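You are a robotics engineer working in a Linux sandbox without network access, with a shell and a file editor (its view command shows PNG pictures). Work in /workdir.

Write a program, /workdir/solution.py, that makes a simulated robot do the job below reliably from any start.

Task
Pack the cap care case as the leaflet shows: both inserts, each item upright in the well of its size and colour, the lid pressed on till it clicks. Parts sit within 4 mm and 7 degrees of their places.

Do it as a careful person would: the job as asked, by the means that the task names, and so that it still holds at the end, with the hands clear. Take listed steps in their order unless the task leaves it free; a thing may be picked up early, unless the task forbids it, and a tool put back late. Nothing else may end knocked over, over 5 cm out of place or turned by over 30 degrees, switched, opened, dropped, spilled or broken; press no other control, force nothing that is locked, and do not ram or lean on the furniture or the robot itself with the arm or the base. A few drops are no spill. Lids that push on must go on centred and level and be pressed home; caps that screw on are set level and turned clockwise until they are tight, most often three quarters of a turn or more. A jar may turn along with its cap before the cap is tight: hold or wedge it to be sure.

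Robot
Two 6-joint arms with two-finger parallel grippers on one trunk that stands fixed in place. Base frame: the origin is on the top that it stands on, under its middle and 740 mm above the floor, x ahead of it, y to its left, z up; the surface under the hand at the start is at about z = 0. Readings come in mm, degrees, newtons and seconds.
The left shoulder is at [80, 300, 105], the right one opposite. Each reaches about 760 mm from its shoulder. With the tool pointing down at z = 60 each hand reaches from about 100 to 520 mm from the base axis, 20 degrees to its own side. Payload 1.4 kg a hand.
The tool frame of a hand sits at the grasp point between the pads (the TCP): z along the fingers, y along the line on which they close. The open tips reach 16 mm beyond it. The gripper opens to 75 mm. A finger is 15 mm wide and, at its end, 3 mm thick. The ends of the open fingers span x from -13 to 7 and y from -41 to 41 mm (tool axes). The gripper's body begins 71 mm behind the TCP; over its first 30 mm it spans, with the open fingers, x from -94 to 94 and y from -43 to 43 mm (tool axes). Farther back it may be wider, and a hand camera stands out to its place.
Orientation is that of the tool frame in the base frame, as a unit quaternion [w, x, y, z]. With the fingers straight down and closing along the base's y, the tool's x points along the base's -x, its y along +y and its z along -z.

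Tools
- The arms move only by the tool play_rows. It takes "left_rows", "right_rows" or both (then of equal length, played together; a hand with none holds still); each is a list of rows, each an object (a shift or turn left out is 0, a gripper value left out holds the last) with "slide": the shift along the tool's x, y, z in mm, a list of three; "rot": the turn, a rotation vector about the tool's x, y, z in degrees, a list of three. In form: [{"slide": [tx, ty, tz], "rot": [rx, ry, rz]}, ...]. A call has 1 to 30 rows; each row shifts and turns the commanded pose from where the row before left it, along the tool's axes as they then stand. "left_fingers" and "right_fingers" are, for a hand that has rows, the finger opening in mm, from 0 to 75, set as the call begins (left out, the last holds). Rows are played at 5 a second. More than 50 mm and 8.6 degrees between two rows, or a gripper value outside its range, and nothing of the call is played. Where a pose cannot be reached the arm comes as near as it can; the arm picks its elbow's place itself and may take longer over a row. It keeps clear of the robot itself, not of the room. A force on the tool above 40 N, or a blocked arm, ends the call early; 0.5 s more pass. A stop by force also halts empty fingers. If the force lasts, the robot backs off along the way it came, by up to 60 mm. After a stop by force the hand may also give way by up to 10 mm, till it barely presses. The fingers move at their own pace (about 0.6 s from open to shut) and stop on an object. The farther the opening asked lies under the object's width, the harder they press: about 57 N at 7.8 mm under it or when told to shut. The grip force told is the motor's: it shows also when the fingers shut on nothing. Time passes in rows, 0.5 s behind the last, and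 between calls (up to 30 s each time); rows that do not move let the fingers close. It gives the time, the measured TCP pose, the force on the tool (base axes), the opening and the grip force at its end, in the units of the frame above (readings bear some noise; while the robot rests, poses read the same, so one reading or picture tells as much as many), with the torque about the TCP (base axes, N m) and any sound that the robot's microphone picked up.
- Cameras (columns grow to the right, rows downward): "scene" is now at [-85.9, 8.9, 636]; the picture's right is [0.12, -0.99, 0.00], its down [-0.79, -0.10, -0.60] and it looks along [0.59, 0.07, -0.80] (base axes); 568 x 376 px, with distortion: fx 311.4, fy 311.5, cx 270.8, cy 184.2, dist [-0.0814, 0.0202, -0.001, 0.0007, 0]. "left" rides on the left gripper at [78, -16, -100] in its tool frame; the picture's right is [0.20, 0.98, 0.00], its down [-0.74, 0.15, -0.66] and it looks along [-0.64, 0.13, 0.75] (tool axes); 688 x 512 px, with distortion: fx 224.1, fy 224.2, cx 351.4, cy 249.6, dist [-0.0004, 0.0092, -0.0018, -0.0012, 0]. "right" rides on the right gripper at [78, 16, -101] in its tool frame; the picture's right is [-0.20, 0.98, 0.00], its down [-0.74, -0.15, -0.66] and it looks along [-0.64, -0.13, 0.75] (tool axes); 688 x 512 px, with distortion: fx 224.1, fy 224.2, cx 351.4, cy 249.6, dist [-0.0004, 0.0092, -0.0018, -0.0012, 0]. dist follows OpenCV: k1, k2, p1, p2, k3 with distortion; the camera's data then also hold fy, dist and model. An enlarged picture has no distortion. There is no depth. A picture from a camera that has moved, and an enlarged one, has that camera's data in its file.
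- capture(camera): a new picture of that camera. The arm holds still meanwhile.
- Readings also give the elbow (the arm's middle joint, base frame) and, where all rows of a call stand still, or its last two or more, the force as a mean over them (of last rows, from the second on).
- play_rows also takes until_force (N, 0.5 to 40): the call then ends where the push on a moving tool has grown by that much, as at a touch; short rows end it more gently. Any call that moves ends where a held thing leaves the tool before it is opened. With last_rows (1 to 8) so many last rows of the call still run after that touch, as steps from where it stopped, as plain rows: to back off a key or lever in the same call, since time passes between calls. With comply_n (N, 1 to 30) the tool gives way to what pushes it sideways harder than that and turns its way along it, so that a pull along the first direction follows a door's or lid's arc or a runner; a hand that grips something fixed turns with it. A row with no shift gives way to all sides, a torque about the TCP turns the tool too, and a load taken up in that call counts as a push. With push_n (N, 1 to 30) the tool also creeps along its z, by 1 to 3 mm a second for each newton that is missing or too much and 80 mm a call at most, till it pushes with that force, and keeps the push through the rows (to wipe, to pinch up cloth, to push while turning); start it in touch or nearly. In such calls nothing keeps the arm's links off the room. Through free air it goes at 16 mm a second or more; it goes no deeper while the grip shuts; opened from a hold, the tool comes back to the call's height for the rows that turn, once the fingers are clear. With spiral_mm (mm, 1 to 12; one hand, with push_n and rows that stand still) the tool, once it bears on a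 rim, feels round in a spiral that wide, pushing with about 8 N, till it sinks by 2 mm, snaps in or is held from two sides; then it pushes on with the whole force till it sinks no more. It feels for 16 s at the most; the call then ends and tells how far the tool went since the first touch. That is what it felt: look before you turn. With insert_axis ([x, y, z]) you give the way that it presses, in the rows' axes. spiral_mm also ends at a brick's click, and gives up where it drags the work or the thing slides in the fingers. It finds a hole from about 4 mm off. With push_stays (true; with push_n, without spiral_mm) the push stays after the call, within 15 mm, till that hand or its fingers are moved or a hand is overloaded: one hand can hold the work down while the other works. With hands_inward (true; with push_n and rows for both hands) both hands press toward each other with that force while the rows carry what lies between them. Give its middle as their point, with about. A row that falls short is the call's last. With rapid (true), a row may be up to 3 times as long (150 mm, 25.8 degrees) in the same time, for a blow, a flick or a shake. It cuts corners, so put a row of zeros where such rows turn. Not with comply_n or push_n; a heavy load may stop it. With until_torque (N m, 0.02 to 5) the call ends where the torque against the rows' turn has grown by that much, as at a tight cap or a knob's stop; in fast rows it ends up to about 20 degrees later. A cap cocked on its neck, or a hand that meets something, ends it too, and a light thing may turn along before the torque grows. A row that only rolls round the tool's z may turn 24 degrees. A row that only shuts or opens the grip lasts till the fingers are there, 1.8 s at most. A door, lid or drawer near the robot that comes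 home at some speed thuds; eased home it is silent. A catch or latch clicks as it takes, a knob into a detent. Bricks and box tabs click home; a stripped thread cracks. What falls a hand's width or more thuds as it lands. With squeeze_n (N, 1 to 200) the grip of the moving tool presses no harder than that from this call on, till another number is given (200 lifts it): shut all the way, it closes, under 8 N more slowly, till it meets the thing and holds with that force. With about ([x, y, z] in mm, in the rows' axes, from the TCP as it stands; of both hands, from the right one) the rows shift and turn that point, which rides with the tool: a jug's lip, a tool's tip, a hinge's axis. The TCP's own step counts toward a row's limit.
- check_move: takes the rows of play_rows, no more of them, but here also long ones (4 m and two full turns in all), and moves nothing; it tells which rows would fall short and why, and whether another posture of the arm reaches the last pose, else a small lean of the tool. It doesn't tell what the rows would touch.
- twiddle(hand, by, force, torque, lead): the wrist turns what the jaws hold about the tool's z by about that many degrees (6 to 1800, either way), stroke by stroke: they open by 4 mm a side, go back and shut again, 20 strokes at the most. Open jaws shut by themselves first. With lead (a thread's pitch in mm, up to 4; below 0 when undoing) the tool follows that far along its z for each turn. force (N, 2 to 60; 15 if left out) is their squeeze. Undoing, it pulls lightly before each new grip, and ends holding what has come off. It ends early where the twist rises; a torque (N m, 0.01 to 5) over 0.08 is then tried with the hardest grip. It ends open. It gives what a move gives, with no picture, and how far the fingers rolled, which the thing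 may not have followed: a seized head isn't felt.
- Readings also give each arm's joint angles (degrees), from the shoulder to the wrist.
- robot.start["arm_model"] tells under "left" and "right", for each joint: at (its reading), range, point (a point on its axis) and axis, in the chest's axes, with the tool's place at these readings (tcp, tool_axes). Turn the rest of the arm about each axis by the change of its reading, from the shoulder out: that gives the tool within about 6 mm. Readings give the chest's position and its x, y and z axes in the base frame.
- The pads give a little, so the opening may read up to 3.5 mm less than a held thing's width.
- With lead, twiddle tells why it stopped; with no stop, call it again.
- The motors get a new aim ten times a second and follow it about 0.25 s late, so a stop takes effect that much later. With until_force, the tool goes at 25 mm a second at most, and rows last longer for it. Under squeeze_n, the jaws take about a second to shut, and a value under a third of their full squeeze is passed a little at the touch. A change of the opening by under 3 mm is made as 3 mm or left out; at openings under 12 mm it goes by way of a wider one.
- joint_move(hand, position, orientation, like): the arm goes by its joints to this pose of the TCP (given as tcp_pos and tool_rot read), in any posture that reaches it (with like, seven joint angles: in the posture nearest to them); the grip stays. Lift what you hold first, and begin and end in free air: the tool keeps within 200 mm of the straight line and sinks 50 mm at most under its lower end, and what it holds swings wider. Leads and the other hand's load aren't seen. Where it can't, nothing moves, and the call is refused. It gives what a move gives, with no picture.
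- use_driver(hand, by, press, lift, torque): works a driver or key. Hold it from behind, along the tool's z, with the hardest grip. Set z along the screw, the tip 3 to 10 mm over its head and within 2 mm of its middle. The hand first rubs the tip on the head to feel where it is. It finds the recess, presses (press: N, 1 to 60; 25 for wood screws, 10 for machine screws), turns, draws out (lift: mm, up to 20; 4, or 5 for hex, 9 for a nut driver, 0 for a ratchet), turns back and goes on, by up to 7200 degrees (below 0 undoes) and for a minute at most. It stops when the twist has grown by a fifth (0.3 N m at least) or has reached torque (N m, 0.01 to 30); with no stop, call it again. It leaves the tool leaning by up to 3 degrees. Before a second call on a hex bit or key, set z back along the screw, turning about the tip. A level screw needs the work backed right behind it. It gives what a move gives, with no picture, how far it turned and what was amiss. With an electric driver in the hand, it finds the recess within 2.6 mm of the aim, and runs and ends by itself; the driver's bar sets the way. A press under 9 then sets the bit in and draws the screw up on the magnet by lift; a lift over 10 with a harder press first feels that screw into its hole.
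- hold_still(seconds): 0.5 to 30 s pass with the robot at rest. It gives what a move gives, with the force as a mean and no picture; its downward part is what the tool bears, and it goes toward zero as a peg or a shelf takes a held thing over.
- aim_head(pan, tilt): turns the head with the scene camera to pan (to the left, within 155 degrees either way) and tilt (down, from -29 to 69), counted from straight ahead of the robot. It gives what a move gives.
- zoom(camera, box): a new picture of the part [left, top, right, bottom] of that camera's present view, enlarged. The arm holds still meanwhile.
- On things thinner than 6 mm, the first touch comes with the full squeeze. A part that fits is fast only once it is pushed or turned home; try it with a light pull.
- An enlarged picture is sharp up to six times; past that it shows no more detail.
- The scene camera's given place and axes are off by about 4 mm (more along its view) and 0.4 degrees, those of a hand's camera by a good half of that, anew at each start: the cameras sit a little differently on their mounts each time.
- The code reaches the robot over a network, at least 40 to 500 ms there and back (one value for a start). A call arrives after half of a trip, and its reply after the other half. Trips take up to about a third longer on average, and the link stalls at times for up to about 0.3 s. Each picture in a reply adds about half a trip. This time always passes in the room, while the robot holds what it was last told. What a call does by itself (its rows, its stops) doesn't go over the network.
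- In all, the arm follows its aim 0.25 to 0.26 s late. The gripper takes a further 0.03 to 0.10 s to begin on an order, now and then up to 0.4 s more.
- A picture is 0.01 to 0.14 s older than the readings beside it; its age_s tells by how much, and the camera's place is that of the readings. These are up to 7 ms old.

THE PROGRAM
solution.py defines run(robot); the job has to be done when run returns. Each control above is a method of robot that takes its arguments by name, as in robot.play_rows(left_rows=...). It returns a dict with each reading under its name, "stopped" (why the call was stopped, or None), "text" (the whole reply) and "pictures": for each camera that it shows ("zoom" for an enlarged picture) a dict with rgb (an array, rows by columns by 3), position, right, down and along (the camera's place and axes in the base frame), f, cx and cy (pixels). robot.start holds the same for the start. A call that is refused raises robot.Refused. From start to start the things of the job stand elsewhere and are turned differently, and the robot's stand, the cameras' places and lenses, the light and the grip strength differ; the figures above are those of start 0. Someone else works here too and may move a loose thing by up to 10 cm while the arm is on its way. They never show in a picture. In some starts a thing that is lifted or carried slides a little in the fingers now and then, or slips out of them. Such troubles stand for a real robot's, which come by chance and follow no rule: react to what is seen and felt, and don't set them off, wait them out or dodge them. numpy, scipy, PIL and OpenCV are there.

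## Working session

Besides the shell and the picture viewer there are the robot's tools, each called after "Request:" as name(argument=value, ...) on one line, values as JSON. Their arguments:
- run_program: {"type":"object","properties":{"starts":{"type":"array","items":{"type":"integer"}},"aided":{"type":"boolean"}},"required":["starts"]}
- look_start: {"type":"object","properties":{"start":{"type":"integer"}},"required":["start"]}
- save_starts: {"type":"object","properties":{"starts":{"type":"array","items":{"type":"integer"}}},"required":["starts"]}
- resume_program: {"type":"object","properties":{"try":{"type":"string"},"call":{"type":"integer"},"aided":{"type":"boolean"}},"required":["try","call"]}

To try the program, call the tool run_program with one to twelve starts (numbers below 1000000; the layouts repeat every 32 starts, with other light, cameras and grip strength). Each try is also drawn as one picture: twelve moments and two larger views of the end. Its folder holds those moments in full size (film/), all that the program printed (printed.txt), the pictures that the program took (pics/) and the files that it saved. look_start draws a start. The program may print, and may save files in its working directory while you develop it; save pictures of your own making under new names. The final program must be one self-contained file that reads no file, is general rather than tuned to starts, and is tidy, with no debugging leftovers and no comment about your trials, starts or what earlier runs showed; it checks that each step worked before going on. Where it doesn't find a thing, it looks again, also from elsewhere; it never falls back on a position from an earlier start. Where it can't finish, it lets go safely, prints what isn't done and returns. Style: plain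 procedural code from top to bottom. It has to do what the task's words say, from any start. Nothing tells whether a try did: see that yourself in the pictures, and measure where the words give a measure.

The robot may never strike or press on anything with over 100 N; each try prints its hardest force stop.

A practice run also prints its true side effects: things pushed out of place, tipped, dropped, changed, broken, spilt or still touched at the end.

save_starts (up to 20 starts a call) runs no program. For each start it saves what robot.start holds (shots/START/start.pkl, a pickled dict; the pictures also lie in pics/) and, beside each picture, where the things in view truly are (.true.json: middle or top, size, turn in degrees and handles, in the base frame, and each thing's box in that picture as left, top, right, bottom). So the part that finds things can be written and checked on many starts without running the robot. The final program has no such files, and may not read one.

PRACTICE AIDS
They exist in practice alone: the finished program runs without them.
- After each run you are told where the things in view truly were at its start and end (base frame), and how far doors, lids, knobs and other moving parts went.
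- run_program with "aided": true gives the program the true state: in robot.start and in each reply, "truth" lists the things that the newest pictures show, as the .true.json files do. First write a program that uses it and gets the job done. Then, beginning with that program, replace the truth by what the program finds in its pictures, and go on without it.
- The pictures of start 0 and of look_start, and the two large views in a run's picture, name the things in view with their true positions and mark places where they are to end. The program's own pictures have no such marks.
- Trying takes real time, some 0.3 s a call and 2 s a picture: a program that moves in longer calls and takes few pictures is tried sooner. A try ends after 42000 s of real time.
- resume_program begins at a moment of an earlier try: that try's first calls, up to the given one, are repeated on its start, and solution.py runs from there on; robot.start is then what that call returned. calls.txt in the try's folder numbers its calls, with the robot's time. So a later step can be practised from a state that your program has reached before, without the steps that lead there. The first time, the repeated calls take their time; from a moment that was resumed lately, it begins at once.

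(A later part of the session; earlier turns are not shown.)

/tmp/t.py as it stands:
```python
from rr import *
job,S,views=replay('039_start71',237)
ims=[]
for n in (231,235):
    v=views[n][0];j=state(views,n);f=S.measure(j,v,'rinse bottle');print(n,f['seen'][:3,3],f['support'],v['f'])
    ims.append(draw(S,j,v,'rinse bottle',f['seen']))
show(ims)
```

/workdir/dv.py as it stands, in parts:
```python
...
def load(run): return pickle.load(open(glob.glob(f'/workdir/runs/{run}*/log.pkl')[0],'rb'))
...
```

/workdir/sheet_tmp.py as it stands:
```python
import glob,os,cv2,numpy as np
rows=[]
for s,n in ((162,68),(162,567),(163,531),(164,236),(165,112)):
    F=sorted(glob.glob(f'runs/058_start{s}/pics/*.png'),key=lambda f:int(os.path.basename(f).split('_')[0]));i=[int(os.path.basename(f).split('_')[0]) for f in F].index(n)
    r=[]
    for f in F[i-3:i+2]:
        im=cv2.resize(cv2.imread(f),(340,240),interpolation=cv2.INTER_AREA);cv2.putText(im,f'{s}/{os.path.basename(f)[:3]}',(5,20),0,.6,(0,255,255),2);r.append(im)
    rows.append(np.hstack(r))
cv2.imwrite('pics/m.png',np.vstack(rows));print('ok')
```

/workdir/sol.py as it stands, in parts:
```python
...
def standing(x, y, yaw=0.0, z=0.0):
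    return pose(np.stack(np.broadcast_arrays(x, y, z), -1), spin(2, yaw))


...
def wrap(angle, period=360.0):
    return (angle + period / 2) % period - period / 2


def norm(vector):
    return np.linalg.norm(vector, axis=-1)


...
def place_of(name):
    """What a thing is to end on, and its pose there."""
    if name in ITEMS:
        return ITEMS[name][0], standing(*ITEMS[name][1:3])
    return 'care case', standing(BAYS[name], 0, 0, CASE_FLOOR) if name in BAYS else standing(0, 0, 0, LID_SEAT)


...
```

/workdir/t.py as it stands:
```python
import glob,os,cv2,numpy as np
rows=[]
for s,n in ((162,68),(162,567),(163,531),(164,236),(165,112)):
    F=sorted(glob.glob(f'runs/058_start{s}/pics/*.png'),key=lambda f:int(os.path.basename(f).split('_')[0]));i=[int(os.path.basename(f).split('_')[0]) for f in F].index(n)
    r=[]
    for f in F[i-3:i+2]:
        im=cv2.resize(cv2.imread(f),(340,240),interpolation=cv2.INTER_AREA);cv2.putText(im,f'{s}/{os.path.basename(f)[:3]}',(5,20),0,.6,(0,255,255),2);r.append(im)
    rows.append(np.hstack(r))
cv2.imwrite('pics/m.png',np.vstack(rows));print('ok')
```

Request:
run_program(starts=[172,173,174,175,176,177,178,179,180,181,182,183])

```text
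start 172: the program ran to its end; ended at 1101 s after 604 calls; force stops 0; side effects: none; picture: runs/059_start172/film.png
truly, at the start (base frame, mm): care case middle [307.0, -255.0, 16.0], turned 93.0 degrees; grey insert middle [514.0, -582.0, 21.0], turned -88.0 degrees; wash bottle middle [287.0, -47.0, 39.0], turned -46.0 degrees; rinse bottle middle [100.0, -95.0, 39.0], turned 26.0 degrees; proofer bottle middle [374.0, 61.0, 39.0], turned 169.0 degrees; wax jar middle [268.0, 44.0, 22.0], turned 29.0 degrees; paste jar middle [109.0, -12.0, 22.0], turned 172.0 degrees; balm jar middle [219.0, 209.0, 22.0], turned -166.0 degrees; green insert middle [509.0, -756.0, 21.0], turned -90.0 degrees; red fabric pen middle [365.0, -518.0, 44.0], turned -87.0 degrees; black fabric pen middle [367.0, -563.0, 44.0], turned -87.0 degrees; purple fabric pen middle [369.0, -608.0, 44.0], turned -87.0 degrees; teal fabric pen middle [372.0, -653.0, 44.0], turned -87.0 degrees; suede eraser middle [195.0, -681.0, 22.0], turned 140.0 degrees; sweatband tape middle [137.0, -446.0, 21.0], turned -33.0 degrees; felt brush middle [284.0, -513.0, 22.0], turned 147.0 degrees
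truly, at the end (base frame, mm): care case middle [307.0, -255.0, 16.0], turned 93.0 degrees; grey insert middle [311.0, -330.0, 27.0], turned 93.0 degrees; wash bottle middle [375.0, -369.0, 45.0], turned -103.0 degrees; rinse bottle middle [312.0, -371.0, 45.0], turned -76.0 degrees; proofer bottle middle [251.0, -375.0, 45.0], turned 112.0 degrees; wax jar middle [371.0, -285.0, 28.0], turned -28.0 degrees; paste jar middle [309.0, -288.0, 28.0], turned 129.0 degrees; balm jar middle [248.0, -291.0, 28.0], turned 107.0 degrees; green insert middle [303.0, -180.0, 27.0], turned 93.0 degrees; red fabric pen middle [374.0, -227.0, 46.0], turned -40.0 degrees; black fabric pen middle [328.0, -229.0, 46.0], turned -41.0 degrees; purple fabric pen middle [282.0, -233.0, 46.0], turned -25.0 degrees; teal fabric pen middle [237.0, -235.0, 46.0], turned -24.0 degrees; suede eraser middle [363.0, -177.0, 28.0], turned -87.0 degrees; sweatband tape middle [243.0, -183.0, 27.0], turned 76.0 degrees; felt brush middle [362.0, -125.0, 28.0], turned -87.0 degrees
The case is packed and its lid has clicked home.

start 173: the program ran to its end; ended at 966 s after 556 calls; force stops 0; side effects: none; picture: runs/059_start173/film.png
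truly, at the start (base frame, mm): care case middle [294.0, -183.0, 16.0], turned 1.0 degrees; grey insert middle [510.0, -475.0, 21.0], turned -90.0 degrees; wash bottle middle [108.0, 62.0, 39.0], turned -42.0 degrees; rinse bottle middle [284.0, -29.0, 39.0], turned -115.0 degrees; proofer bottle middle [321.0, 160.0, 39.0], turned -22.0 degrees; wax jar middle [223.0, 190.0, 22.0], turned -11.0 degrees; paste jar middle [373.0, 308.0, 22.0], turned 24.0 degrees; balm jar middle [111.0, -10.0, 22.0], turned 80.0 degrees; green insert middle [590.0, -660.0, 21.0], turned 85.0 degrees; red fabric pen middle [380.0, -419.0, 44.0], turned -94.0 degrees; black fabric pen middle [377.0, -463.0, 44.0], turned -94.0 degrees; purple fabric pen middle [374.0, -508.0, 44.0], turned -94.0 degrees; teal fabric pen middle [371.0, -553.0, 44.0], turned -94.0 degrees; suede eraser middle [306.0, -389.0, 22.0], turned 122.0 degrees; sweatband tape middle [404.0, -337.0, 21.0], turned -6.0 degrees; felt brush middle [467.0, -339.0, 22.0], turned 47.0 degrees
truly, at the end (base frame, mm): care case middle [294.0, -183.0, 16.0], turned 1.0 degrees; grey insert middle [220.0, -184.0, 27.0], turned 1.0 degrees; wash bottle middle [180.0, -246.0, 45.0], turned -133.0 degrees; rinse bottle middle [178.0, -185.0, 45.0], turned -144.0 degrees; proofer bottle middle [175.0, -123.0, 45.0], turned -65.0 degrees; wax jar middle [264.0, -244.0, 28.0], turned -40.0 degrees; paste jar middle [261.0, -182.0, 28.0], turned -20.0 degrees; balm jar middle [262.0, -123.0, 28.0], turned 5.0 degrees; green insert middle [369.0, -181.0, 27.0], turned 1.0 degrees; red fabric pen middle [319.0, -251.0, 46.0], turned -63.0 degrees; black fabric pen middle [319.0, -204.0, 46.0], turned -48.0 degrees; purple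 fabric pen middle [317.0, -159.0, 46.0], turned -32.0 degrees; teal fabric pen middle [316.0, -113.0, 46.0], turned -18.0 degrees; suede eraser middle [371.0, -241.0, 28.0], turned -178.0 degrees; sweatband tape middle [369.0, -119.0, 27.0], turned 55.0 degrees; felt brush middle [423.0, -240.0, 28.0], turned -179.0 degrees
The case is packed and its lid has clicked home.

start 174: the program ran to its end; ended at 908 s after 563 calls; force stops 0; side effects: none; picture: runs/059_start174/film.png
truly, at the start (base frame, mm): care case middle [368.0, -175.0, 16.0], turned -99.0 degrees; grey insert middle [545.0, -449.0, 21.0], turned -101.0 degrees; wash bottle middle [304.0, 109.0, 39.0], turned 39.0 degrees; rinse bottle middle [193.0, -28.0, 39.0], turned -18.0 degrees; proofer bottle middle [288.0, 226.0, 39.0], turned 155.0 degrees; wax jar middle [355.0, 234.0, 22.0], turned 45.0 degrees; paste jar middle [183.0, 118.0, 22.0], turned 69.0 degrees; balm jar middle [81.0, -135.0, 22.0], turned -92.0 degrees; green insert middle [465.0, -652.0, 21.0], turned 89.0 degrees; red fabric pen middle [373.0, -396.0, 44.0], turned -92.0 degrees; black fabric pen middle [372.0, -441.0, 44.0], turned -92.0 degrees; purple fabric pen middle [370.0, -486.0, 44.0], turned -92.0 degrees; teal fabric pen middle [368.0, -531.0, 44.0], turned -92.0 degrees; suede eraser middle [255.0, -461.0, 22.0], turned 96.0 degrees; sweatband tape middle [206.0, -351.0, 21.0], turned -81.0 degrees; felt brush middle [129.0, -207.0, 22.0], turned 27.0 degrees
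truly, at the end (base frame, mm): care case middle [368.0, -175.0, 16.0], turned -99.0 degrees; grey insert middle [381.0, -101.0, 27.0], turned -99.0 degrees; wash bottle middle [326.0, -48.0, 45.0], turned 15.0 degrees; rinse bottle middle [388.0, -60.0, 45.0], turned -42.0 degrees; proofer bottle middle [448.0, -69.0, 45.0], turned 132.0 degrees; wax jar middle [313.0, -132.0, 28.0], turned 6.0 degrees; paste jar middle [375.0, -143.0, 28.0], turned 44.0 degrees; balm jar middle [434.0, -153.0, 28.0], turned -146.0 degrees; green insert middle [356.0, -249.0, 27.0], turned -99.0 degrees; red fabric pen middle [295.0, -188.0, 46.0], turned -42.0 degrees; black fabric pen middle [341.0, -194.0, 46.0], turned -55.0 degrees; purple fabric pen middle [385.0, -202.0, 46.0], turned -41.0 degrees; teal fabric pen middle [431.0, -209.0, 46.0], turned -41.0 degrees; suede eraser middle [295.0, -238.0, 28.0], turned 81.0 degrees; sweatband tape middle [417.0, -257.0, 27.0], turned -29.0 degrees; felt brush middle [287.0, -291.0, 28.0], turned -99.0 degrees
The case is packed and its lid has clicked home.

start 175: the program ran to its end; ended at 1013 s after 526 calls; force stops 0; side effects: none; picture: runs/059_start175/film.png
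truly, at the start (base frame, mm): care case middle [366.0, -166.0, 16.0], turned -90.0 degrees; grey insert middle [511.0, -468.0, 21.0], turned -86.0 degrees; wash bottle middle [76.0, 95.0, 39.0], turned -133.0 degrees; rinse bottle middle [118.0, -18.0, 39.0], turned 119.0 degrees; proofer bottle middle [352.0, 106.0, 39.0], turned -114.0 degrees; wax jar middle [152.0, 54.0, 22.0], turned -4.0 degrees; paste jar middle [282.0, 237.0, 22.0], turned 94.0 degrees; balm jar middle [194.0, 266.0, 22.0], turned -118.0 degrees; green insert middle [613.0, -654.0, 21.0], turned -93.0 degrees; red fabric pen middle [338.0, -363.0, 44.0], turned -86.0 degrees; black fabric pen middle [341.0, -408.0, 44.0], turned -86.0 degrees; purple fabric pen middle [344.0, -453.0, 44.0], turned -86.0 degrees; teal fabric pen middle [346.0, -498.0, 44.0], turned -86.0 degrees; suede eraser middle [154.0, -77.0, 22.0], turned 85.0 degrees; sweatband tape middle [131.0, -428.0, 21.0], turned -154.0 degrees; felt brush middle [212.0, -156.0, 22.0], turned 20.0 degrees
truly, at the end (base frame, mm): care case middle [366.0, -166.0, 16.0], turned -89.0 degrees; grey insert middle [366.0, -92.0, 27.0], turned -90.0 degrees; wash bottle middle [306.0, -51.0, 45.0], turned -103.0 degrees; rinse bottle middle [366.0, -50.0, 45.0], turned 90.0 degrees; proofer bottle middle [427.0, -50.0, 45.0], turned -114.0 degrees; wax jar middle [304.0, -133.0, 28.0], turned -50.0 degrees; paste jar middle [367.0, -134.0, 28.0], turned 49.0 degrees; balm jar middle [429.0, -134.0, 28.0], turned -162.0 degrees; green insert middle [367.0, -240.0, 27.0], turned -89.0 degrees; red fabric pen middle [297.0, -191.0, 46.0], turned -42.0 degrees; black fabric pen middle [343.0, -190.0, 46.0], turned -41.0 degrees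; purple fabric pen middle [388.0, -190.0, 46.0], turned -41.0 degrees; teal fabric pen middle [435.0, -189.0, 46.0], turned -42.0 degrees; suede eraser middle [306.0, -240.0, 28.0], turned 90.0 degrees; sweatband tape middle [429.0, -240.0, 27.0], turned -48.0 degrees; felt brush middle [307.0, -293.0, 28.0], turned -89.0 degrees
The case is packed and its lid has clicked home.

start 176: the program ran to its end; ended at 976 s after 636 calls; force stops 0; side effects: none; picture: runs/059_start176/film.png
truly, at the start (base frame, mm): care case middle [335.0, 140.0, 16.0], turned -90.0 degrees; grey insert middle [572.0, -134.0, 21.0], turned -93.0 degrees; wash bottle middle [302.0, 482.0, 39.0], turned 51.0 degrees; rinse bottle middle [256.0, 612.0, 39.0], turned -57.0 degrees; proofer bottle middle [483.0, 180.0, 39.0], turned -69.0 degrees; wax jar middle [290.0, 352.0, 22.0], turned -32.0 degrees; paste jar middle [455.0, 367.0, 22.0], turned 117.0 degrees; balm jar middle [214.0, 347.0, 22.0], turned 70.0 degrees; green insert middle [613.0, -331.0, 21.0], turned 77.0 degrees; red fabric pen middle [273.0, -106.0, 44.0], turned -67.0 degrees; black fabric pen middle [290.0, -147.0, 44.0], turned -67.0 degrees; purple fabric pen middle [307.0, -189.0, 44.0], turned -67.0 degrees; teal fabric pen middle [325.0, -231.0, 44.0], turned -67.0 degrees; suede eraser middle [177.0, -296.0, 22.0], turned -154.0 degrees; sweatband tape middle [125.0, 134.0, 21.0], turned 77.0 degrees; felt brush middle [117.0, -90.0, 22.0], turned -168.0 degrees
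truly, at the end (base frame, mm): care case middle [335.0, 140.0, 16.0], turned -90.0 degrees; grey insert middle [335.0, 215.0, 27.0], turned -90.0 degrees; wash bottle middle [274.0, 257.0, 45.0], turned 6.0 degrees; rinse bottle middle [336.0, 257.0, 45.0], turned -117.0 degrees; proofer bottle middle [395.0, 257.0, 45.0], turned -53.0 degrees; wax jar middle [274.0, 173.0, 28.0], turned -77.0 degrees; paste jar middle [335.0, 173.0, 28.0], turned 56.0 degrees; balm jar middle [397.0, 173.0, 28.0], turned 11.0 degrees; green insert middle [336.0, 65.0, 27.0], turned -90.0 degrees; red fabric pen middle [267.0, 117.0, 46.0], turned -54.0 degrees; black fabric pen middle [313.0, 117.0, 46.0], turned -38.0 degrees; purple fabric pen middle [360.0, 117.0, 46.0], turned -38.0 degrees; teal fabric pen middle [405.0, 117.0, 46.0], turned -37.0 degrees; suede eraser middle [275.0, 66.0, 28.0], turned 90.0 degrees; sweatband tape middle [396.0, 66.0, 27.0], turned 108.0 degrees; felt brush middle [275.0, 14.0, 28.0], turned -90.0 degrees
The case is packed and its lid has clicked home.

start 177: the program ran to its end; ended at 960 s after 530 calls; force stops 0; side effects: none; picture: runs/059_start177/film.png
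truly, at the start (base frame, mm): care case middle [335.0, -160.0, 16.0], turned -90.0 degrees; grey insert middle [542.0, -482.0, 21.0], turned -91.0 degrees; wash bottle middle [488.0, -170.0, 39.0], turned -142.0 degrees; rinse bottle middle [195.0, 0.0, 39.0], turned -174.0 degrees; proofer bottle middle [292.0, 331.0, 39.0], turned 88.0 degrees; wax jar middle [432.0, 36.0, 22.0], turned -98.0 degrees; paste jar middle [179.0, 257.0, 22.0], turned -84.0 degrees; balm jar middle [264.0, 151.0, 22.0], turned -78.0 degrees; green insert middle [527.0, -652.0, 21.0], turned -89.0 degrees; red fabric pen middle [307.0, -427.0, 44.0], turned -70.0 degrees; black fabric pen middle [322.0, -470.0, 44.0], turned -70.0 degrees; purple fabric pen middle [338.0, -512.0, 44.0], turned -70.0 degrees; teal fabric pen middle [353.0, -554.0, 44.0], turned -70.0 degrees; suede eraser middle [366.0, -363.0, 22.0], turned -50.0 degrees; sweatband tape middle [204.0, -419.0, 21.0], turned 99.0 degrees; felt brush middle [239.0, -558.0, 22.0], turned -148.0 degrees
truly, at the end (base frame, mm): care case middle [335.0, -160.0, 16.0], turned -90.0 degrees; grey insert middle [335.0, -85.0, 27.0], turned -90.0 degrees; wash bottle middle [273.0, -44.0, 45.0], turned -111.0 degrees; rinse bottle middle [335.0, -43.0, 45.0], turned 170.0 degrees; proofer bottle middle [397.0, -44.0, 45.0], turned 28.0 degrees; wax jar middle [275.0, -129.0, 28.0], turned -112.0 degrees; paste jar middle [336.0, -128.0, 28.0], turned -113.0 degrees; balm jar middle [396.0, -127.0, 28.0], turned -107.0 degrees; green insert middle [335.0, -234.0, 27.0], turned -90.0 degrees; red fabric pen middle [265.0, -183.0, 46.0], turned -10.0 degrees; black fabric pen middle [311.0, -183.0, 46.0], turned -25.0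 degrees; purple fabric pen middle [357.0, -183.0, 46.0], turned -25.0 degrees; teal fabric pen middle [404.0, -183.0, 46.0], turned -10.0 degrees; suede eraser middle [274.0, -234.0, 28.0], turned -90.0 degrees; sweatband tape middle [397.0, -234.0, 27.0], turned 144.0 degrees; felt brush middle [276.0, -286.0, 28.0], turned -90.0 degrees
The case is packed and its lid has clicked home.

start 178: the program ran to its end; ended at 961 s after 606 calls; force stops 0; side effects: none; picture: runs/059_start178/film.png
truly, at the start (base frame, mm): care case middle [320.0, 135.0, 16.0], turned -94.0 degrees; grey insert middle [602.0, -175.0, 21.0], turned 87.0 degrees; wash bottle middle [261.0, 398.0, 39.0], turned 36.0 degrees; rinse bottle middle [386.0, 344.0, 39.0], turned -85.0 degrees; proofer bottle middle [257.0, 499.0, 39.0], turned 124.0 degrees; wax jar middle [483.0, 107.0, 22.0], turned 69.0 degrees; paste jar middle [79.0, 465.0, 22.0], turned 114.0 degrees; balm jar middle [177.0, 532.0, 22.0], turned 128.0 degrees; green insert middle [510.0, -350.0, 21.0], turned -90.0 degrees; red fabric pen middle [296.0, -115.0, 44.0], turned -78.0 degrees; black fabric pen middle [305.0, -159.0, 44.0], turned -78.0 degrees; purple fabric pen middle [314.0, -203.0, 44.0], turned -78.0 degrees; teal fabric pen middle [324.0, -247.0, 44.0], turned -78.0 degrees; suede eraser middle [406.0, -78.0, 22.0], turned 85.0 degrees; sweatband tape middle [133.0, -96.0, 21.0], turned -59.0 degrees; felt brush middle [424.0, -203.0, 22.0], turned -27.0 degrees
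truly, at the end (base frame, mm): care case middle [320.0, 135.0, 16.0], turned -94.0 degrees; grey insert middle [325.0, 210.0, 27.0], turned -94.0 degrees; wash bottle middle [267.0, 255.0, 45.0], turned 3.0 degrees; rinse bottle middle [327.0, 251.0, 45.0], turned -103.0 degrees; proofer bottle middle [389.0, 248.0, 45.0], turned 75.0 degrees; wax jar middle [261.0, 172.0, 28.0], turned 48.0 degrees; paste jar middle [323.0, 167.0, 28.0], turned -40.0 degrees; balm jar middle [383.0, 164.0, 28.0], turned 49.0 degrees; green insert middle [315.0, 60.0, 27.0], turned -93.0 degrees; red fabric pen middle [249.0, 117.0, 46.0], turned -51.0 degrees; black fabric pen middle [296.0, 113.0, 46.0], turned -53.0 degrees; purple fabric pen middle [342.0, 111.0, 46.0], turned -37.0 degrees; teal fabric pen middle [387.0, 108.0, 46.0], turned -37.0 degrees; suede eraser middle [254.0, 64.0, 28.0], turned 87.0 degrees; sweatband tape middle [376.0, 57.0, 27.0], turned -3.0 degrees; felt brush middle [252.0, 13.0, 28.0], turned -94.0 degrees
The case is packed and its lid has clicked home.

start 179: the program ran to its end; ended at 849 s after 587 calls; force stops 0; side effects: none; picture: runs/059_start179/film.png
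truly, at the start (base frame, mm): care case middle [243.0, 54.0, 16.0], turned 157.0 degrees; grey insert middle [526.0, -278.0, 21.0], turned -96.0 degrees; wash bottle middle [376.0, 242.0, 39.0], turned -73.0 degrees; rinse bottle middle [226.0, 355.0, 39.0], turned -116.0 degrees; proofer bottle middle [500.0, 216.0, 39.0], turned -108.0 degrees; wax jar middle [331.0, 395.0, 22.0], turned 62.0 degrees; paste jar middle [249.0, 265.0, 22.0], turned -9.0 degrees; balm jar middle [162.0, 299.0, 22.0], turned -132.0 degrees; green insert middle [487.0, -455.0, 21.0], turned -91.0 degrees; red fabric pen middle [366.0, -190.0, 44.0], turned -97.0 degrees; black fabric pen middle [360.0, -234.0, 44.0], turned -97.0 degrees; purple fabric pen middle [354.0, -279.0, 44.0], turned -97.0 degrees; teal fabric pen middle [348.0, -324.0, 44.0], turned -97.0 degrees; suede eraser middle [484.0, 14.0, 22.0], turned 172.0 degrees; sweatband tape middle [269.0, -170.0, 21.0], turned -122.0 degrees; felt brush middle [207.0, -153.0, 22.0], turned 167.0 degrees
truly, at the end (base frame, mm): care case middle [243.0, 54.0, 16.0], turned 157.0 degrees; grey insert middle [311.0, 25.0, 27.0], turned 157.0 degrees; wash bottle middle [375.0, 65.0, 45.0], turned -97.0 degrees; rinse bottle middle [349.0, 9.0, 45.0], turned 161.0 degrees; proofer bottle middle [326.0, -47.0, 45.0], turned -147.0 degrees; wax jar middle [297.0, 99.0, 28.0], turned -37.0 degrees; paste jar middle [273.0, 43.0, 28.0], turned -33.0 degrees; balm jar middle [250.0, -14.0, 28.0], turned 55.0 degrees; green insert middle [175.0, 84.0, 27.0], turned 157.0 degrees; red fabric pen middle [248.0, 126.0, 46.0], turned -48.0 degrees; black fabric pen middle [231.0, 84.0, 46.0], turned -45.0 degrees; purple fabric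 pen middle [214.0, 43.0, 46.0], turned -31.0 degrees; teal fabric pen middle [195.0, 0.0, 46.0], turned -31.0 degrees; suede eraser middle [199.0, 141.0, 28.0], turned 157.0 degrees; sweatband tape middle [151.0, 28.0, 27.0], turned -85.0 degrees; felt brush middle [153.0, 161.0, 28.0], turned 157.0 degrees
The case is packed and its lid has clicked home.

start 180: the program ran to its end; ended at 904 s after 567 calls; force stops 0; side effects: none; picture: runs/059_start180/film.png
truly, at the start (base frame, mm): care case middle [317.0, -187.0, 16.0], turned -92.0 degrees; grey insert middle [497.0, -476.0, 21.0], turned -92.0 degrees; wash bottle middle [148.0, 175.0, 39.0], turned 135.0 degrees; rinse bottle middle [296.0, 64.0, 39.0], turned -79.0 degrees; proofer bottle middle [214.0, 181.0, 39.0], turned 59.0 degrees; wax jar middle [483.0, -238.0, 22.0], turned 132.0 degrees; paste jar middle [158.0, 103.0, 22.0], turned -80.0 degrees; balm jar middle [417.0, 25.0, 22.0], turned 108.0 degrees; green insert middle [499.0, -639.0, 21.0], turned -90.0 degrees; red fabric pen middle [318.0, -429.0, 44.0], turned -98.0 degrees; black fabric pen middle [312.0, -474.0, 44.0], turned -98.0 degrees; purple fabric pen middle [305.0, -518.0, 44.0], turned -98.0 degrees; teal fabric pen middle [299.0, -563.0, 44.0], turned -98.0 degrees; suede eraser middle [286.0, -649.0, 22.0], turned -154.0 degrees; sweatband tape middle [157.0, -462.0, 21.0], turned -127.0 degrees; felt brush middle [108.0, -589.0, 22.0], turned 88.0 degrees
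truly, at the end (base frame, mm): care case middle [317.0, -187.0, 16.0], turned -92.0 degrees; grey insert middle [319.0, -112.0, 27.0], turned -91.0 degrees; wash bottle middle [259.0, -69.0, 45.0], turned 88.0 degrees; rinse bottle middle [319.0, -70.0, 45.0], turned -81.0 degrees; proofer bottle middle [381.0, -71.0, 45.0], turned 13.0 degrees; wax jar middle [257.0, -152.0, 28.0], turned 161.0 degrees; paste jar middle [318.0, -155.0, 28.0], turned -80.0 degrees; balm jar middle [380.0, -156.0, 28.0], turned 76.0 degrees; green insert middle [314.0, -261.0, 27.0], turned -91.0 degrees; red fabric pen middle [247.0, -208.0, 46.0], turned -39.0 degrees; black fabric pen middle [293.0, -209.0, 46.0], turned -55.0 degrees; purple fabric pen middle [339.0, -210.0, 46.0], turned -40.0 degrees; teal fabric pen middle [384.0, -212.0, 46.0], turned -40.0 degrees; suede eraser middle [254.0, -259.0, 28.0], turned -92.0 degrees; sweatband tape middle [377.0, -263.0, 27.0], turned -69.0 degrees; felt brush middle [253.0, -310.0, 28.0], turned 89.0 degrees
The case is packed and its lid has clicked home.

start 181: the program ran to its end; ended at 953 s after 598 calls; force stops 0; side effects: none; picture: runs/059_start181/film.png
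truly, at the start (base frame, mm): care case middle [326.0, -277.0, 16.0], turned -85.0 degrees; grey insert middle [550.0, -576.0, 21.0], turned -90.0 degrees; wash bottle middle [333.0, -47.0, 39.0], turned -121.0 degrees; rinse bottle middle [158.0, -125.0, 39.0], turned -88.0 degrees; proofer bottle middle [175.0, 33.0, 39.0], turned 105.0 degrees; wax jar middle [189.0, -54.0, 22.0], turned 154.0 degrees; paste jar middle [412.0, -52.0, 22.0], turned -33.0 degrees; balm jar middle [492.0, -94.0, 22.0], turned -81.0 degrees; green insert middle [536.0, -751.0, 21.0], turned -88.0 degrees; red fabric pen middle [322.0, -528.0, 44.0], turned -78.0 degrees; black fabric pen middle [331.0, -572.0, 44.0], turned -78.0 degrees; purple fabric pen middle [340.0, -616.0, 44.0], turned -78.0 degrees; teal fabric pen middle [349.0, -660.0, 44.0], turned -78.0 degrees; suede eraser middle [425.0, -523.0, 22.0], turned -30.0 degrees; sweatband tape middle [488.0, -389.0, 21.0], turned -113.0 degrees; felt brush middle [37.0, -477.0, 22.0], turned 101.0 degrees
truly, at the end (base frame, mm): care case middle [326.0, -277.0, 16.0], turned -85.0 degrees; grey insert middle [321.0, -203.0, 27.0], turned -85.0 degrees; wash bottle middle [256.0, -167.0, 45.0], turned -131.0 degrees; rinse bottle middle [318.0, -160.0, 45.0], turned -128.0 degrees; proofer bottle middle [378.0, -155.0, 45.0], turned 65.0 degrees; wax jar middle [264.0, -249.0, 28.0], turned 99.0 degrees; paste jar middle [325.0, -244.0, 28.0], turned -103.0 degrees; balm jar middle [385.0, -239.0, 28.0], turned -106.0 degrees; green insert middle [333.0, -351.0, 27.0], turned -85.0 degrees; red fabric pen middle [261.0, -305.0, 46.0], turned -43.0 degrees; black fabric pen middle [306.0, -301.0, 46.0], turned -43.0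 degrees; purple fabric pen middle [352.0, -297.0, 46.0], turned -28.0 degrees; teal fabric pen middle [396.0, -293.0, 46.0], turned -28.0 degrees; suede eraser middle [272.0, -356.0, 28.0], turned 96.0 degrees; sweatband tape middle [395.0, -346.0, 27.0], turned -108.0 degrees; felt brush middle [278.0, -408.0, 28.0], turned -85.0 degrees
The case is packed and its lid has clicked home.

start 182: the program ran to its end; ended at 847 s after 534 calls; force stops 0; side effects: none; picture: runs/059_start182/film.png
truly, at the start (base frame, mm): care case middle [306.0, -140.0, 16.0], turned -91.0 degrees; grey insert middle [525.0, -482.0, 21.0], turned -94.0 degrees; wash bottle middle [478.0, -44.0, 39.0], turned 151.0 degrees; rinse bottle middle [403.0, 208.0, 39.0], turned -98.0 degrees; proofer bottle middle [108.0, 124.0, 39.0], turned -173.0 degrees; wax jar middle [423.0, 65.0, 22.0], turned -149.0 degrees; paste jar middle [221.0, 70.0, 22.0], turned 48.0 degrees; balm jar middle [306.0, 141.0, 22.0], turned -180.0 degrees; green insert middle [510.0, -650.0, 21.0], turned -90.0 degrees; red fabric pen middle [374.0, -367.0, 44.0], turned -103.0 degrees; black fabric pen middle [363.0, -411.0, 44.0], turned -103.0 degrees; purple fabric pen middle [353.0, -455.0, 44.0], turned -103.0 degrees; teal fabric pen middle [342.0, -498.0, 44.0], turned -103.0 degrees; suede eraser middle [453.0, -350.0, 22.0], turned 113.0 degrees; sweatband tape middle [445.0, -183.0, 21.0], turned -85.0 degrees; felt brush middle [315.0, -605.0, 22.0], turned -177.0 degrees
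truly, at the end (base frame, mm): care case middle [306.0, -140.0, 16.0], turned -91.0 degrees; grey insert middle [307.0, -65.0, 27.0], turned -91.0 degrees; wash bottle middle [248.0, -22.0, 45.0], turned 179.0 degrees; rinse bottle middle [307.0, -23.0, 45.0], turned -129.0 degrees; proofer bottle middle [370.0, -25.0, 45.0], turned 141.0 degrees; wax jar middle [245.0, -105.0, 28.0], turned -165.0 degrees; paste jar middle [307.0, -108.0, 28.0], turned 47.0 degrees; balm jar middle [368.0, -108.0, 28.0], turned 150.0 degrees; green insert middle [303.0, -214.0, 27.0], turned -91.0 degrees; red fabric pen middle [236.0, -161.0, 46.0], turned -60.0 degrees; black fabric pen middle [281.0, -162.0, 46.0], turned -60.0 degrees; purple fabric pen middle [327.0, -164.0, 46.0], turned -60.0 degrees; teal fabric pen middle [373.0, -165.0, 46.0], turned -45.0 degrees; suede eraser middle [241.0, -214.0, 28.0], turned 88.0 degrees; sweatband tape middle [365.0, -216.0, 27.0], turned -87.0 degrees; felt brush middle [242.0, -265.0, 28.0], turned -92.0 degrees
The case is packed and its lid has clicked home.

start 183: the program ran to its end; ended at 811 s after 527 calls; force stops 0; side effects: none; picture: runs/059_start183/film.png
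truly, at the start (base frame, mm): care case middle [267.0, 23.0, 16.0], turned 8.0 degrees; grey insert middle [510.0, -275.0, 21.0], turned -90.0 degrees; wash bottle middle [367.0, 220.0, 39.0], turned 99.0 degrees; rinse bottle middle [286.0, 466.0, 39.0], turned 142.0 degrees; proofer bottle middle [210.0, 340.0, 39.0], turned -90.0 degrees; wax jar middle [425.0, 310.0, 22.0], turned 31.0 degrees; paste jar middle [194.0, 491.0, 22.0], turned 44.0 degrees; balm jar middle [171.0, 232.0, 22.0], turned 127.0 degrees; green insert middle [539.0, -451.0, 21.0], turned 91.0 degrees; red fabric pen middle [353.0, -186.0, 44.0], turned -92.0 degrees; black fabric pen middle [351.0, -231.0, 44.0], turned -92.0 degrees; purple fabric pen middle [350.0, -276.0, 44.0], turned -92.0 degrees; teal fabric pen middle [349.0, -321.0, 44.0], turned -92.0 degrees; suede eraser middle [299.0, -298.0, 22.0], turned -180.0 degrees; sweatband tape middle [252.0, -420.0, 21.0], turned 50.0 degrees; felt brush middle [431.0, -148.0, 22.0], turned 134.0 degrees
truly, at the end (base frame, mm): care case middle [267.0, 23.0, 16.0], turned 8.0 degrees; grey insert middle [192.0, 14.0, 27.0], turned 8.0 degrees; wash bottle middle [158.0, -52.0, 45.0], turned 32.0 degrees; rinse bottle middle [150.0, 9.0, 45.0], turned 30.0 degrees; proofer bottle middle [141.0, 69.0, 45.0], turned 173.0 degrees; wax jar middle [243.0, -40.0, 28.0], turned -37.0 degrees; paste jar middle [234.0, 21.0, 28.0], turned -53.0 degrees; balm jar middle [225.0, 80.0, 28.0], turned 75.0 degrees; green insert middle [341.0, 34.0, 27.0], turned 8.0 degrees; red fabric pen middle [300.0, -40.0, 46.0], turned -66.0 degrees; black fabric pen middle [294.0, 5.0, 46.0], turned -54.0 degrees; purple fabric pen middle [288.0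, 50.0, 46.0], turned -38.0 degrees; teal fabric pen middle [280.0, 96.0, 46.0], turned -24.0 degrees; suede eraser middle [350.0, -27.0, 28.0], turned -172.0 degrees; sweatband tape middle [333.0, 95.0, 27.0], turned 163.0 degrees; felt brush middle [401.0, -18.0, 28.0], turned -172.0 degrees
The case is packed and its lid has clicked home.
```

```bash
cd /workdir && cat > v059.py <<'E'
import numpy as np,glob,json,cv2,os
import sol as S
names=['grey insert','wash bottle','rinse bottle','proofer bottle','wax jar','paste jar','balm jar','green insert','red fabric pen','black fabric pen','purple fabric pen','teal fabric pen','suede eraser','sweatband tape','felt brush']
D={172:'307 -255 93|311 -330 375 -369 312 -371 251 -375 371 -285 309 -288 248 -291 303 -180 374 -227 328 -229 282 -233 237 -235 363 -177 243 -183 362 -125|93 93 -87 -87',
173:'294 -183 1|220 -184 180 -246 178 -185 175 -123 264 -244 261 -182 262 -123 369 -181 319 -251 319 -204 317 -159 316 -113 371 -241 369 -119 423 -240|1 1 -178 -179',
174:'368 -175 -99|381 -101 326 -48 388 -60 448 -69 313 -132 375 -143 434 -153 356 -249 295 -188 341 -194 385 -202 431 -209 295 -238 417 -257 287 -291|-99 -99 81 -99',
175:'366 -166 -89|366 -92 306 -51 366 -50 427 -50 304 -133 367 -134 429 -134 367 -240 297 -191 343 -190 388 -190 435 -189 306 -240 429 -240 307 -293|-90 -89 90 -89',
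176:'335 140 -90|335 215 274 257 336 257 395 257 274 173 335 173 397 173 336 65 267 117 313 117 360 117 405 117 275 66 396 66 275 14|-90 -90 90 -90',
177:'335 -160 -90|335 -85 273 -44 335 -43 397 -44 275 -129 336 -128 396 -127 335 -234 265 -183 311 -183 357 -183 404 -183 274 -234 397 -234 276 -286|-90 -90 -90 -90',
178:'320 135 -94|325 210 267 255 327 251 389 248 261 172 323 167 383 164 315 60 249 117 296 113 342 111 387 108 254 64 376 57 252 13|-94 -93 87 -94',
179:'243 54 157|311 25 375 65 349 9 326 -47 297 99 273 43 250 -14 175 84 248 126 231 84 214 43 195 0 199 141 151 28 153 161|157 157 157 157',
180:'317 -187 -92|319 -112 259 -69 319 -70 381 -71 257 -152 318 -155 380 -156 314 -261 247 -208 293 -209 339 -210 384 -212 254 -259 377 -263 253 -310|-91 -91 -92 89',
181:'326 -277 -85|321 -203 256 -167 318 -160 378 -155 264 -249 325 -244 385 -239 333 -351 261 -305 306 -301 352 -297 396 -293 272 -356 395 -346 278 -408|-85 -85 96 -85',
182:'306 -140 -91|307 -65 248 -22 307 -23 370 -25 245 -105 307 -108 368 -108 303 -214 236 -161 281 -162 327 -164 373 -165 241 -214 365 -216 242 -265|-91 -91 88 -92',
183:'267 23 8|192 14 158 -52 150 9 141 69 243 -40 234 21 225 80 341 34 300 -40 294 5 288 50 280 96 350 -27 333 95 401 -18|8 8 -172 -172'}
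A=[];B=[];num=lambda f:int(os.path.basename(f).split('_')[0])
for s,t in D.items():
    d=f'runs/059_start{s}'
    c,p,y=[np.array(x.split(),float) for x in t.split('|')];C=S.standing(*c);e={}
    for n,q in zip(names,p.reshape(-1,2)):
        par,loc=S.place_of(n);F=C@(S.place_of(par)[1] if n in S.ITEMS else np.eye(4))@loc;e[n]=np.linalg.norm(F[:2,3]-q)
    F=sorted([f for f in glob.glob(d+'/pics/*.json') if num(f)],key=num)
    P=[l for l in (x.split() for x in open(d+'/calls.txt')) if l[-1] in('zoom','capture')];caps=[int(l[0]) for l in P if l[-1]=='capture'];last=max(k for k in caps if k<100)
    best,out,takes=None,[],0
    for l,f in zip(P,F):
        j=json.load(open(f))
        if int(l[0])>last and j['position'][2]>550 and j['position'][0]<0 and 'dist' not in j:
            z=(np.r_[c[:2],16]-j['position'])@j['along']
            if abs(188*z/j['f']-202)<9 and abs((np.r_[c[:2],16]-j['position'])@j['right']/z*j['f']+j['cx']-284)<15: best=f
            ray=np.array(j['along'])+np.array(j['right'])*(284-j['cx'])/j['f']+np.array(j['down'])*(188-j['cy'])/j['f'];r=188*(-j['position'][2]/ray[2])/j['f']
            if 295<r<335: takes+=1
            elif 178<r<204 or 262<r<=295 or r>=335: out.append((num(f),round(r)))
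    print(s,round(max(e.values()),1),'mm',np.abs(np.r_[S.wrap(y[:2]-c[2]),S.wrap(y[2:]-c[2],180)]).max(),'deg; approaches',takes,out,[k for k in caps if k>last],'joint_move' in open(d+'/calls.txt').read())
    im=cv2.imread(best[:-5]+'.png')[15:365,84:484];im=np.uint8(255*(im/255)**.8);cv2.putText(im,str(s),(5,22),0,.7,(0,255,255),2);A.append(im)
    im=cv2.imread(sorted(glob.glob(d+'/film/*'))[-1]);cv2.putText(im,str(s),(5,22),0,.7,(0,255,255),2);B.append(im)
cv2.imwrite('pics/filled059.png',np.vstack([np.hstack(A[i:i+4]) for i in range(0,12,4)]))
cv2.imwrite('pics/closed059.png',cv2.resize(np.vstack([np.hstack(B[i:i+3]) for i in range(0,12,3)]),None,fx=.8,fy=.8,interpolation=cv2.INTER_AREA))
E
OMP_NUM_THREADS=1 python3 v059.py
```

```text
172 1.5 mm 0.0 deg; approaches 21 [] [] False
173 2.7 mm 1.0 deg; approaches 21 [(168, 183)] [] False
174 2.3 mm 0.0 deg; approaches 21 [(100, 273)] [] False
175 3.2 mm 1.0 deg; approaches 18 [] [] False
176 2.4 mm 0.0 deg; approaches 20 [] [] False
177 2.1 mm 0.0 deg; approaches 20 [(76, 274), (129, 273)] [] False
178 1.8 mm 1.0 deg; approaches 20 [(622, 273)] [] False
179 2.6 mm 0.0 deg; approaches 19 [(586, 351)] [] False
180 2.1 mm 1.0 deg; approaches 20 [] [] False
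181 2.3 mm 1.0 deg; approaches 19 [(606, 272)] [] False
182 2.6 mm 1.0 deg; approaches 19 [(66, 274), (544, 274), (548, 274)] [] False
183 2.7 mm 0.0 deg; approaches 19 [] [] False
```

View /workdir/pics/filled059.png

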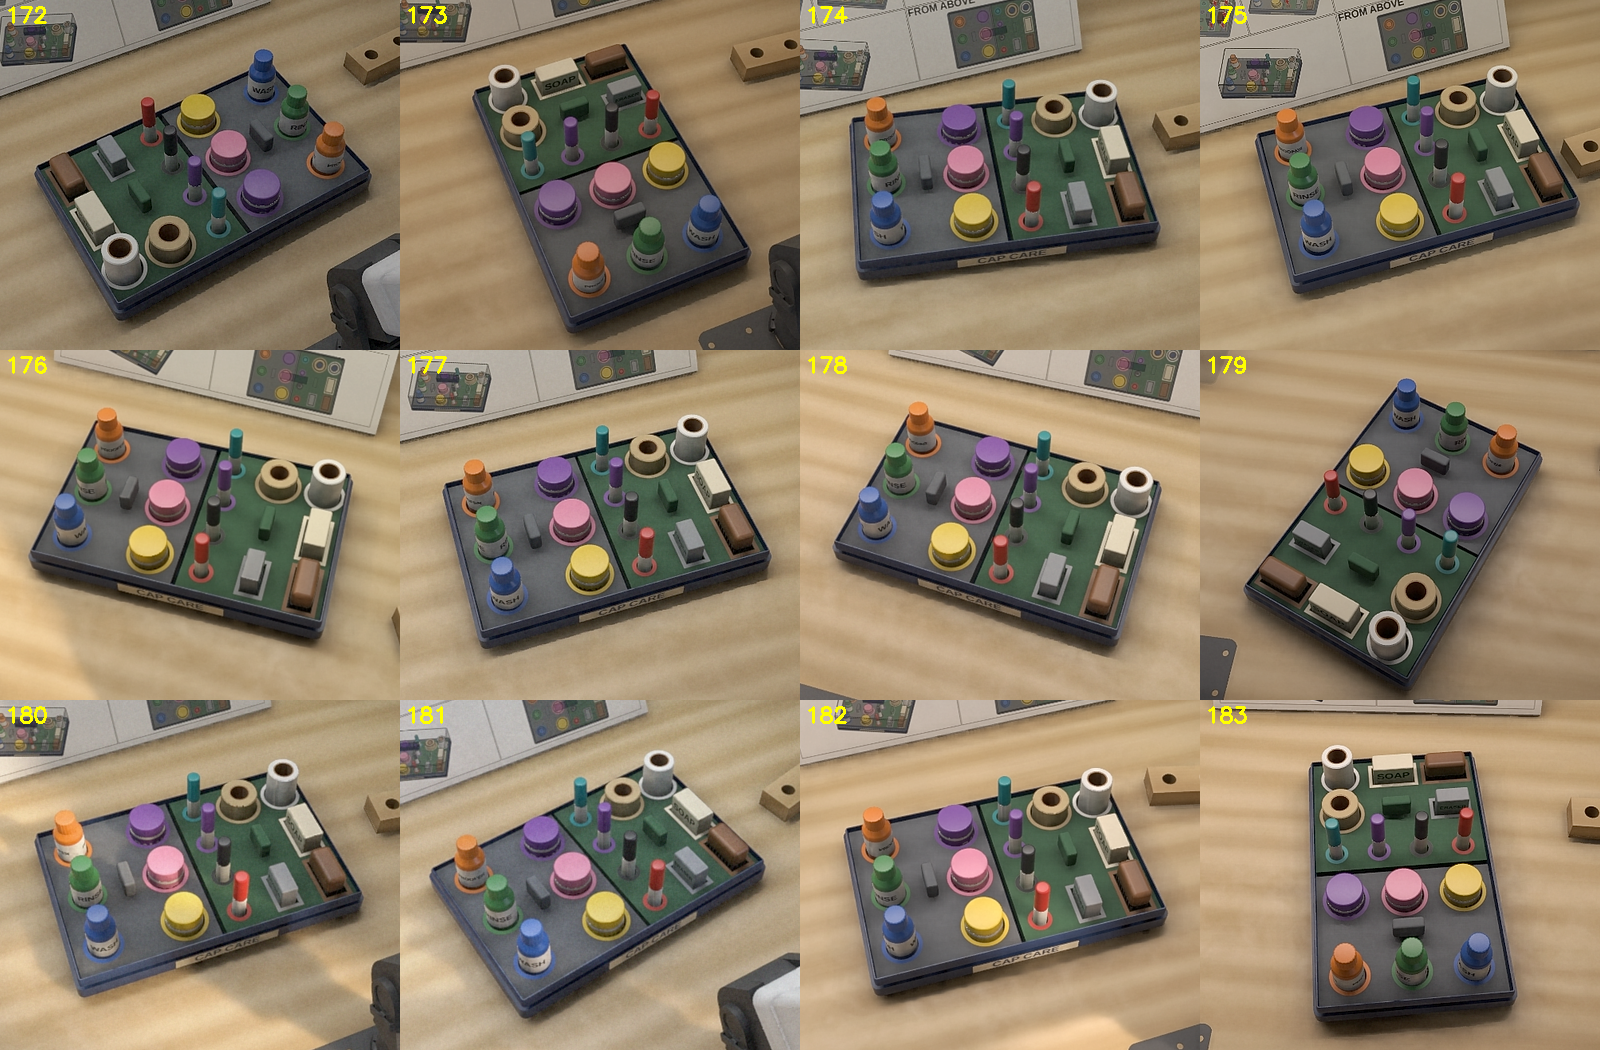

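View /workdir/pics/closed059.png

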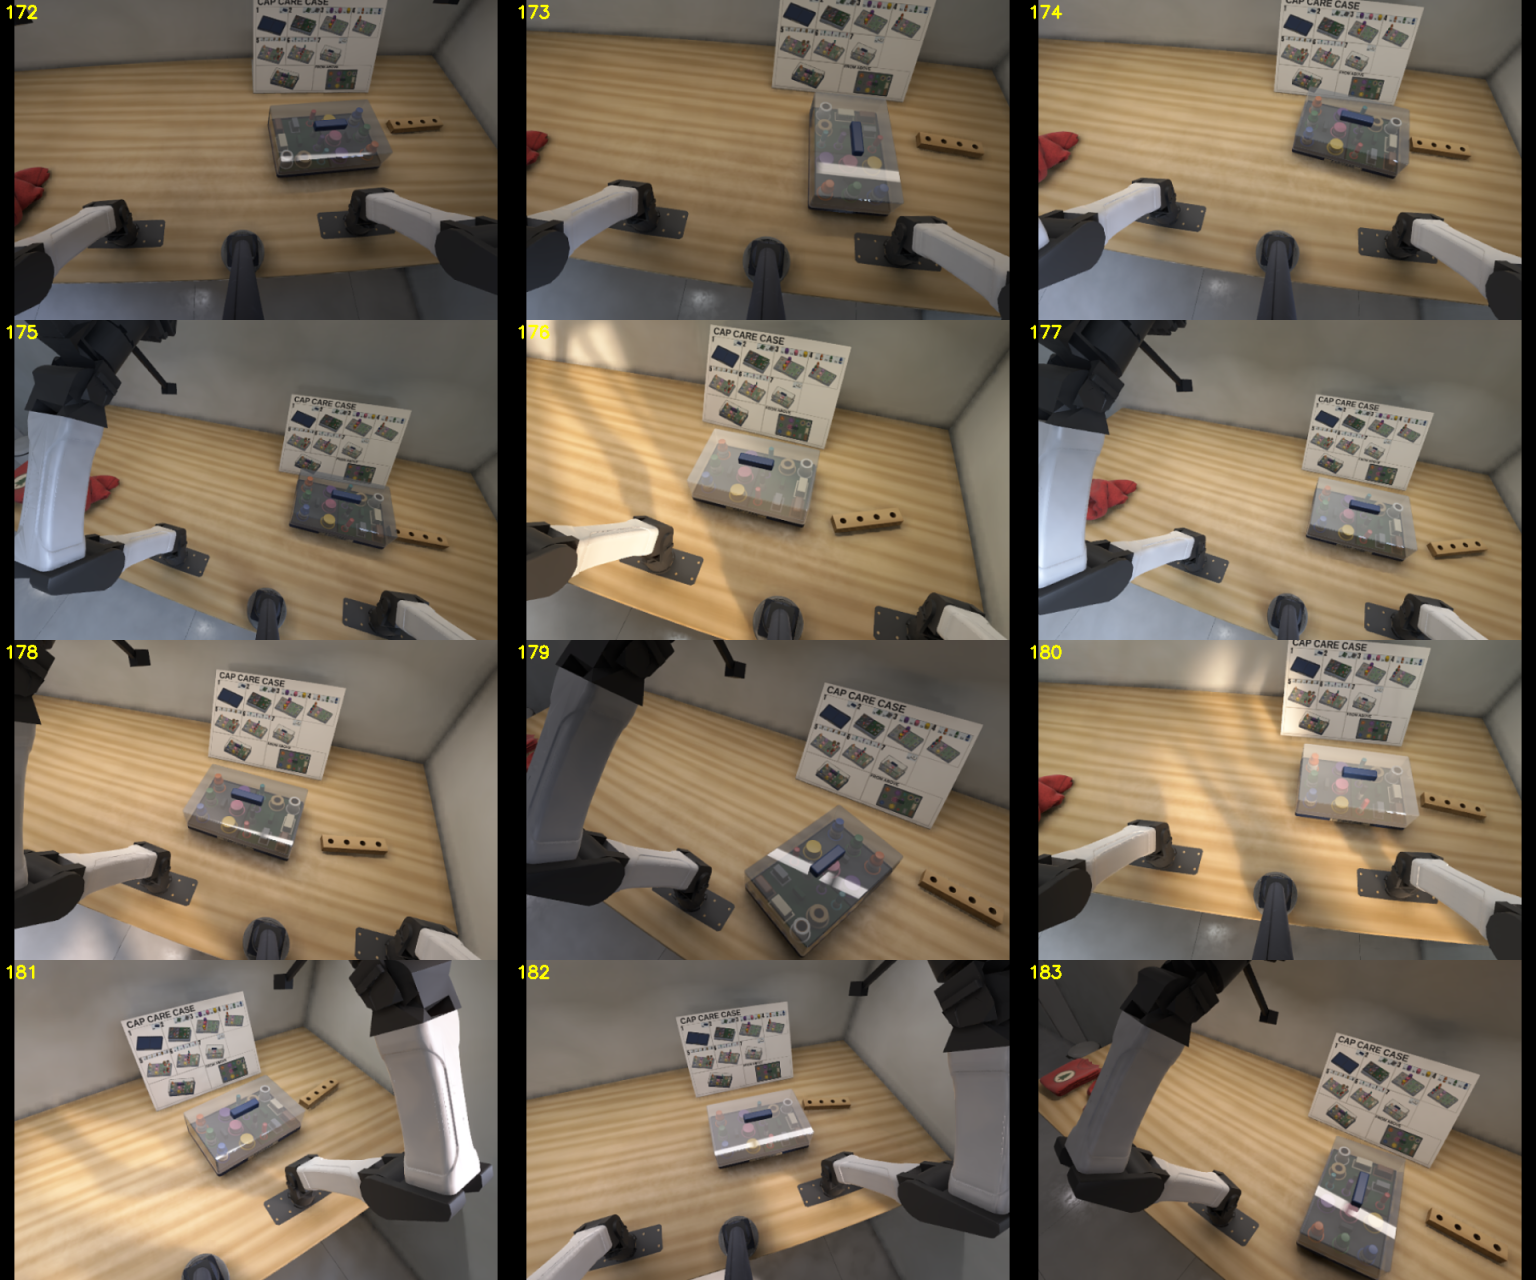

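```bash
cd /workdir && sed -e 's/058_start/059_start/' -e 's/((162,68),(162,567),(163,531),(164,236),(165,112))/((173,168),(174,100),(177,76),(177,129),(179,586),(182,66),(182,548))/' -e 's/(340,240)/(300,210)/' sheet_tmp.py > t.py && python3 t.py
```

```text
ok
```

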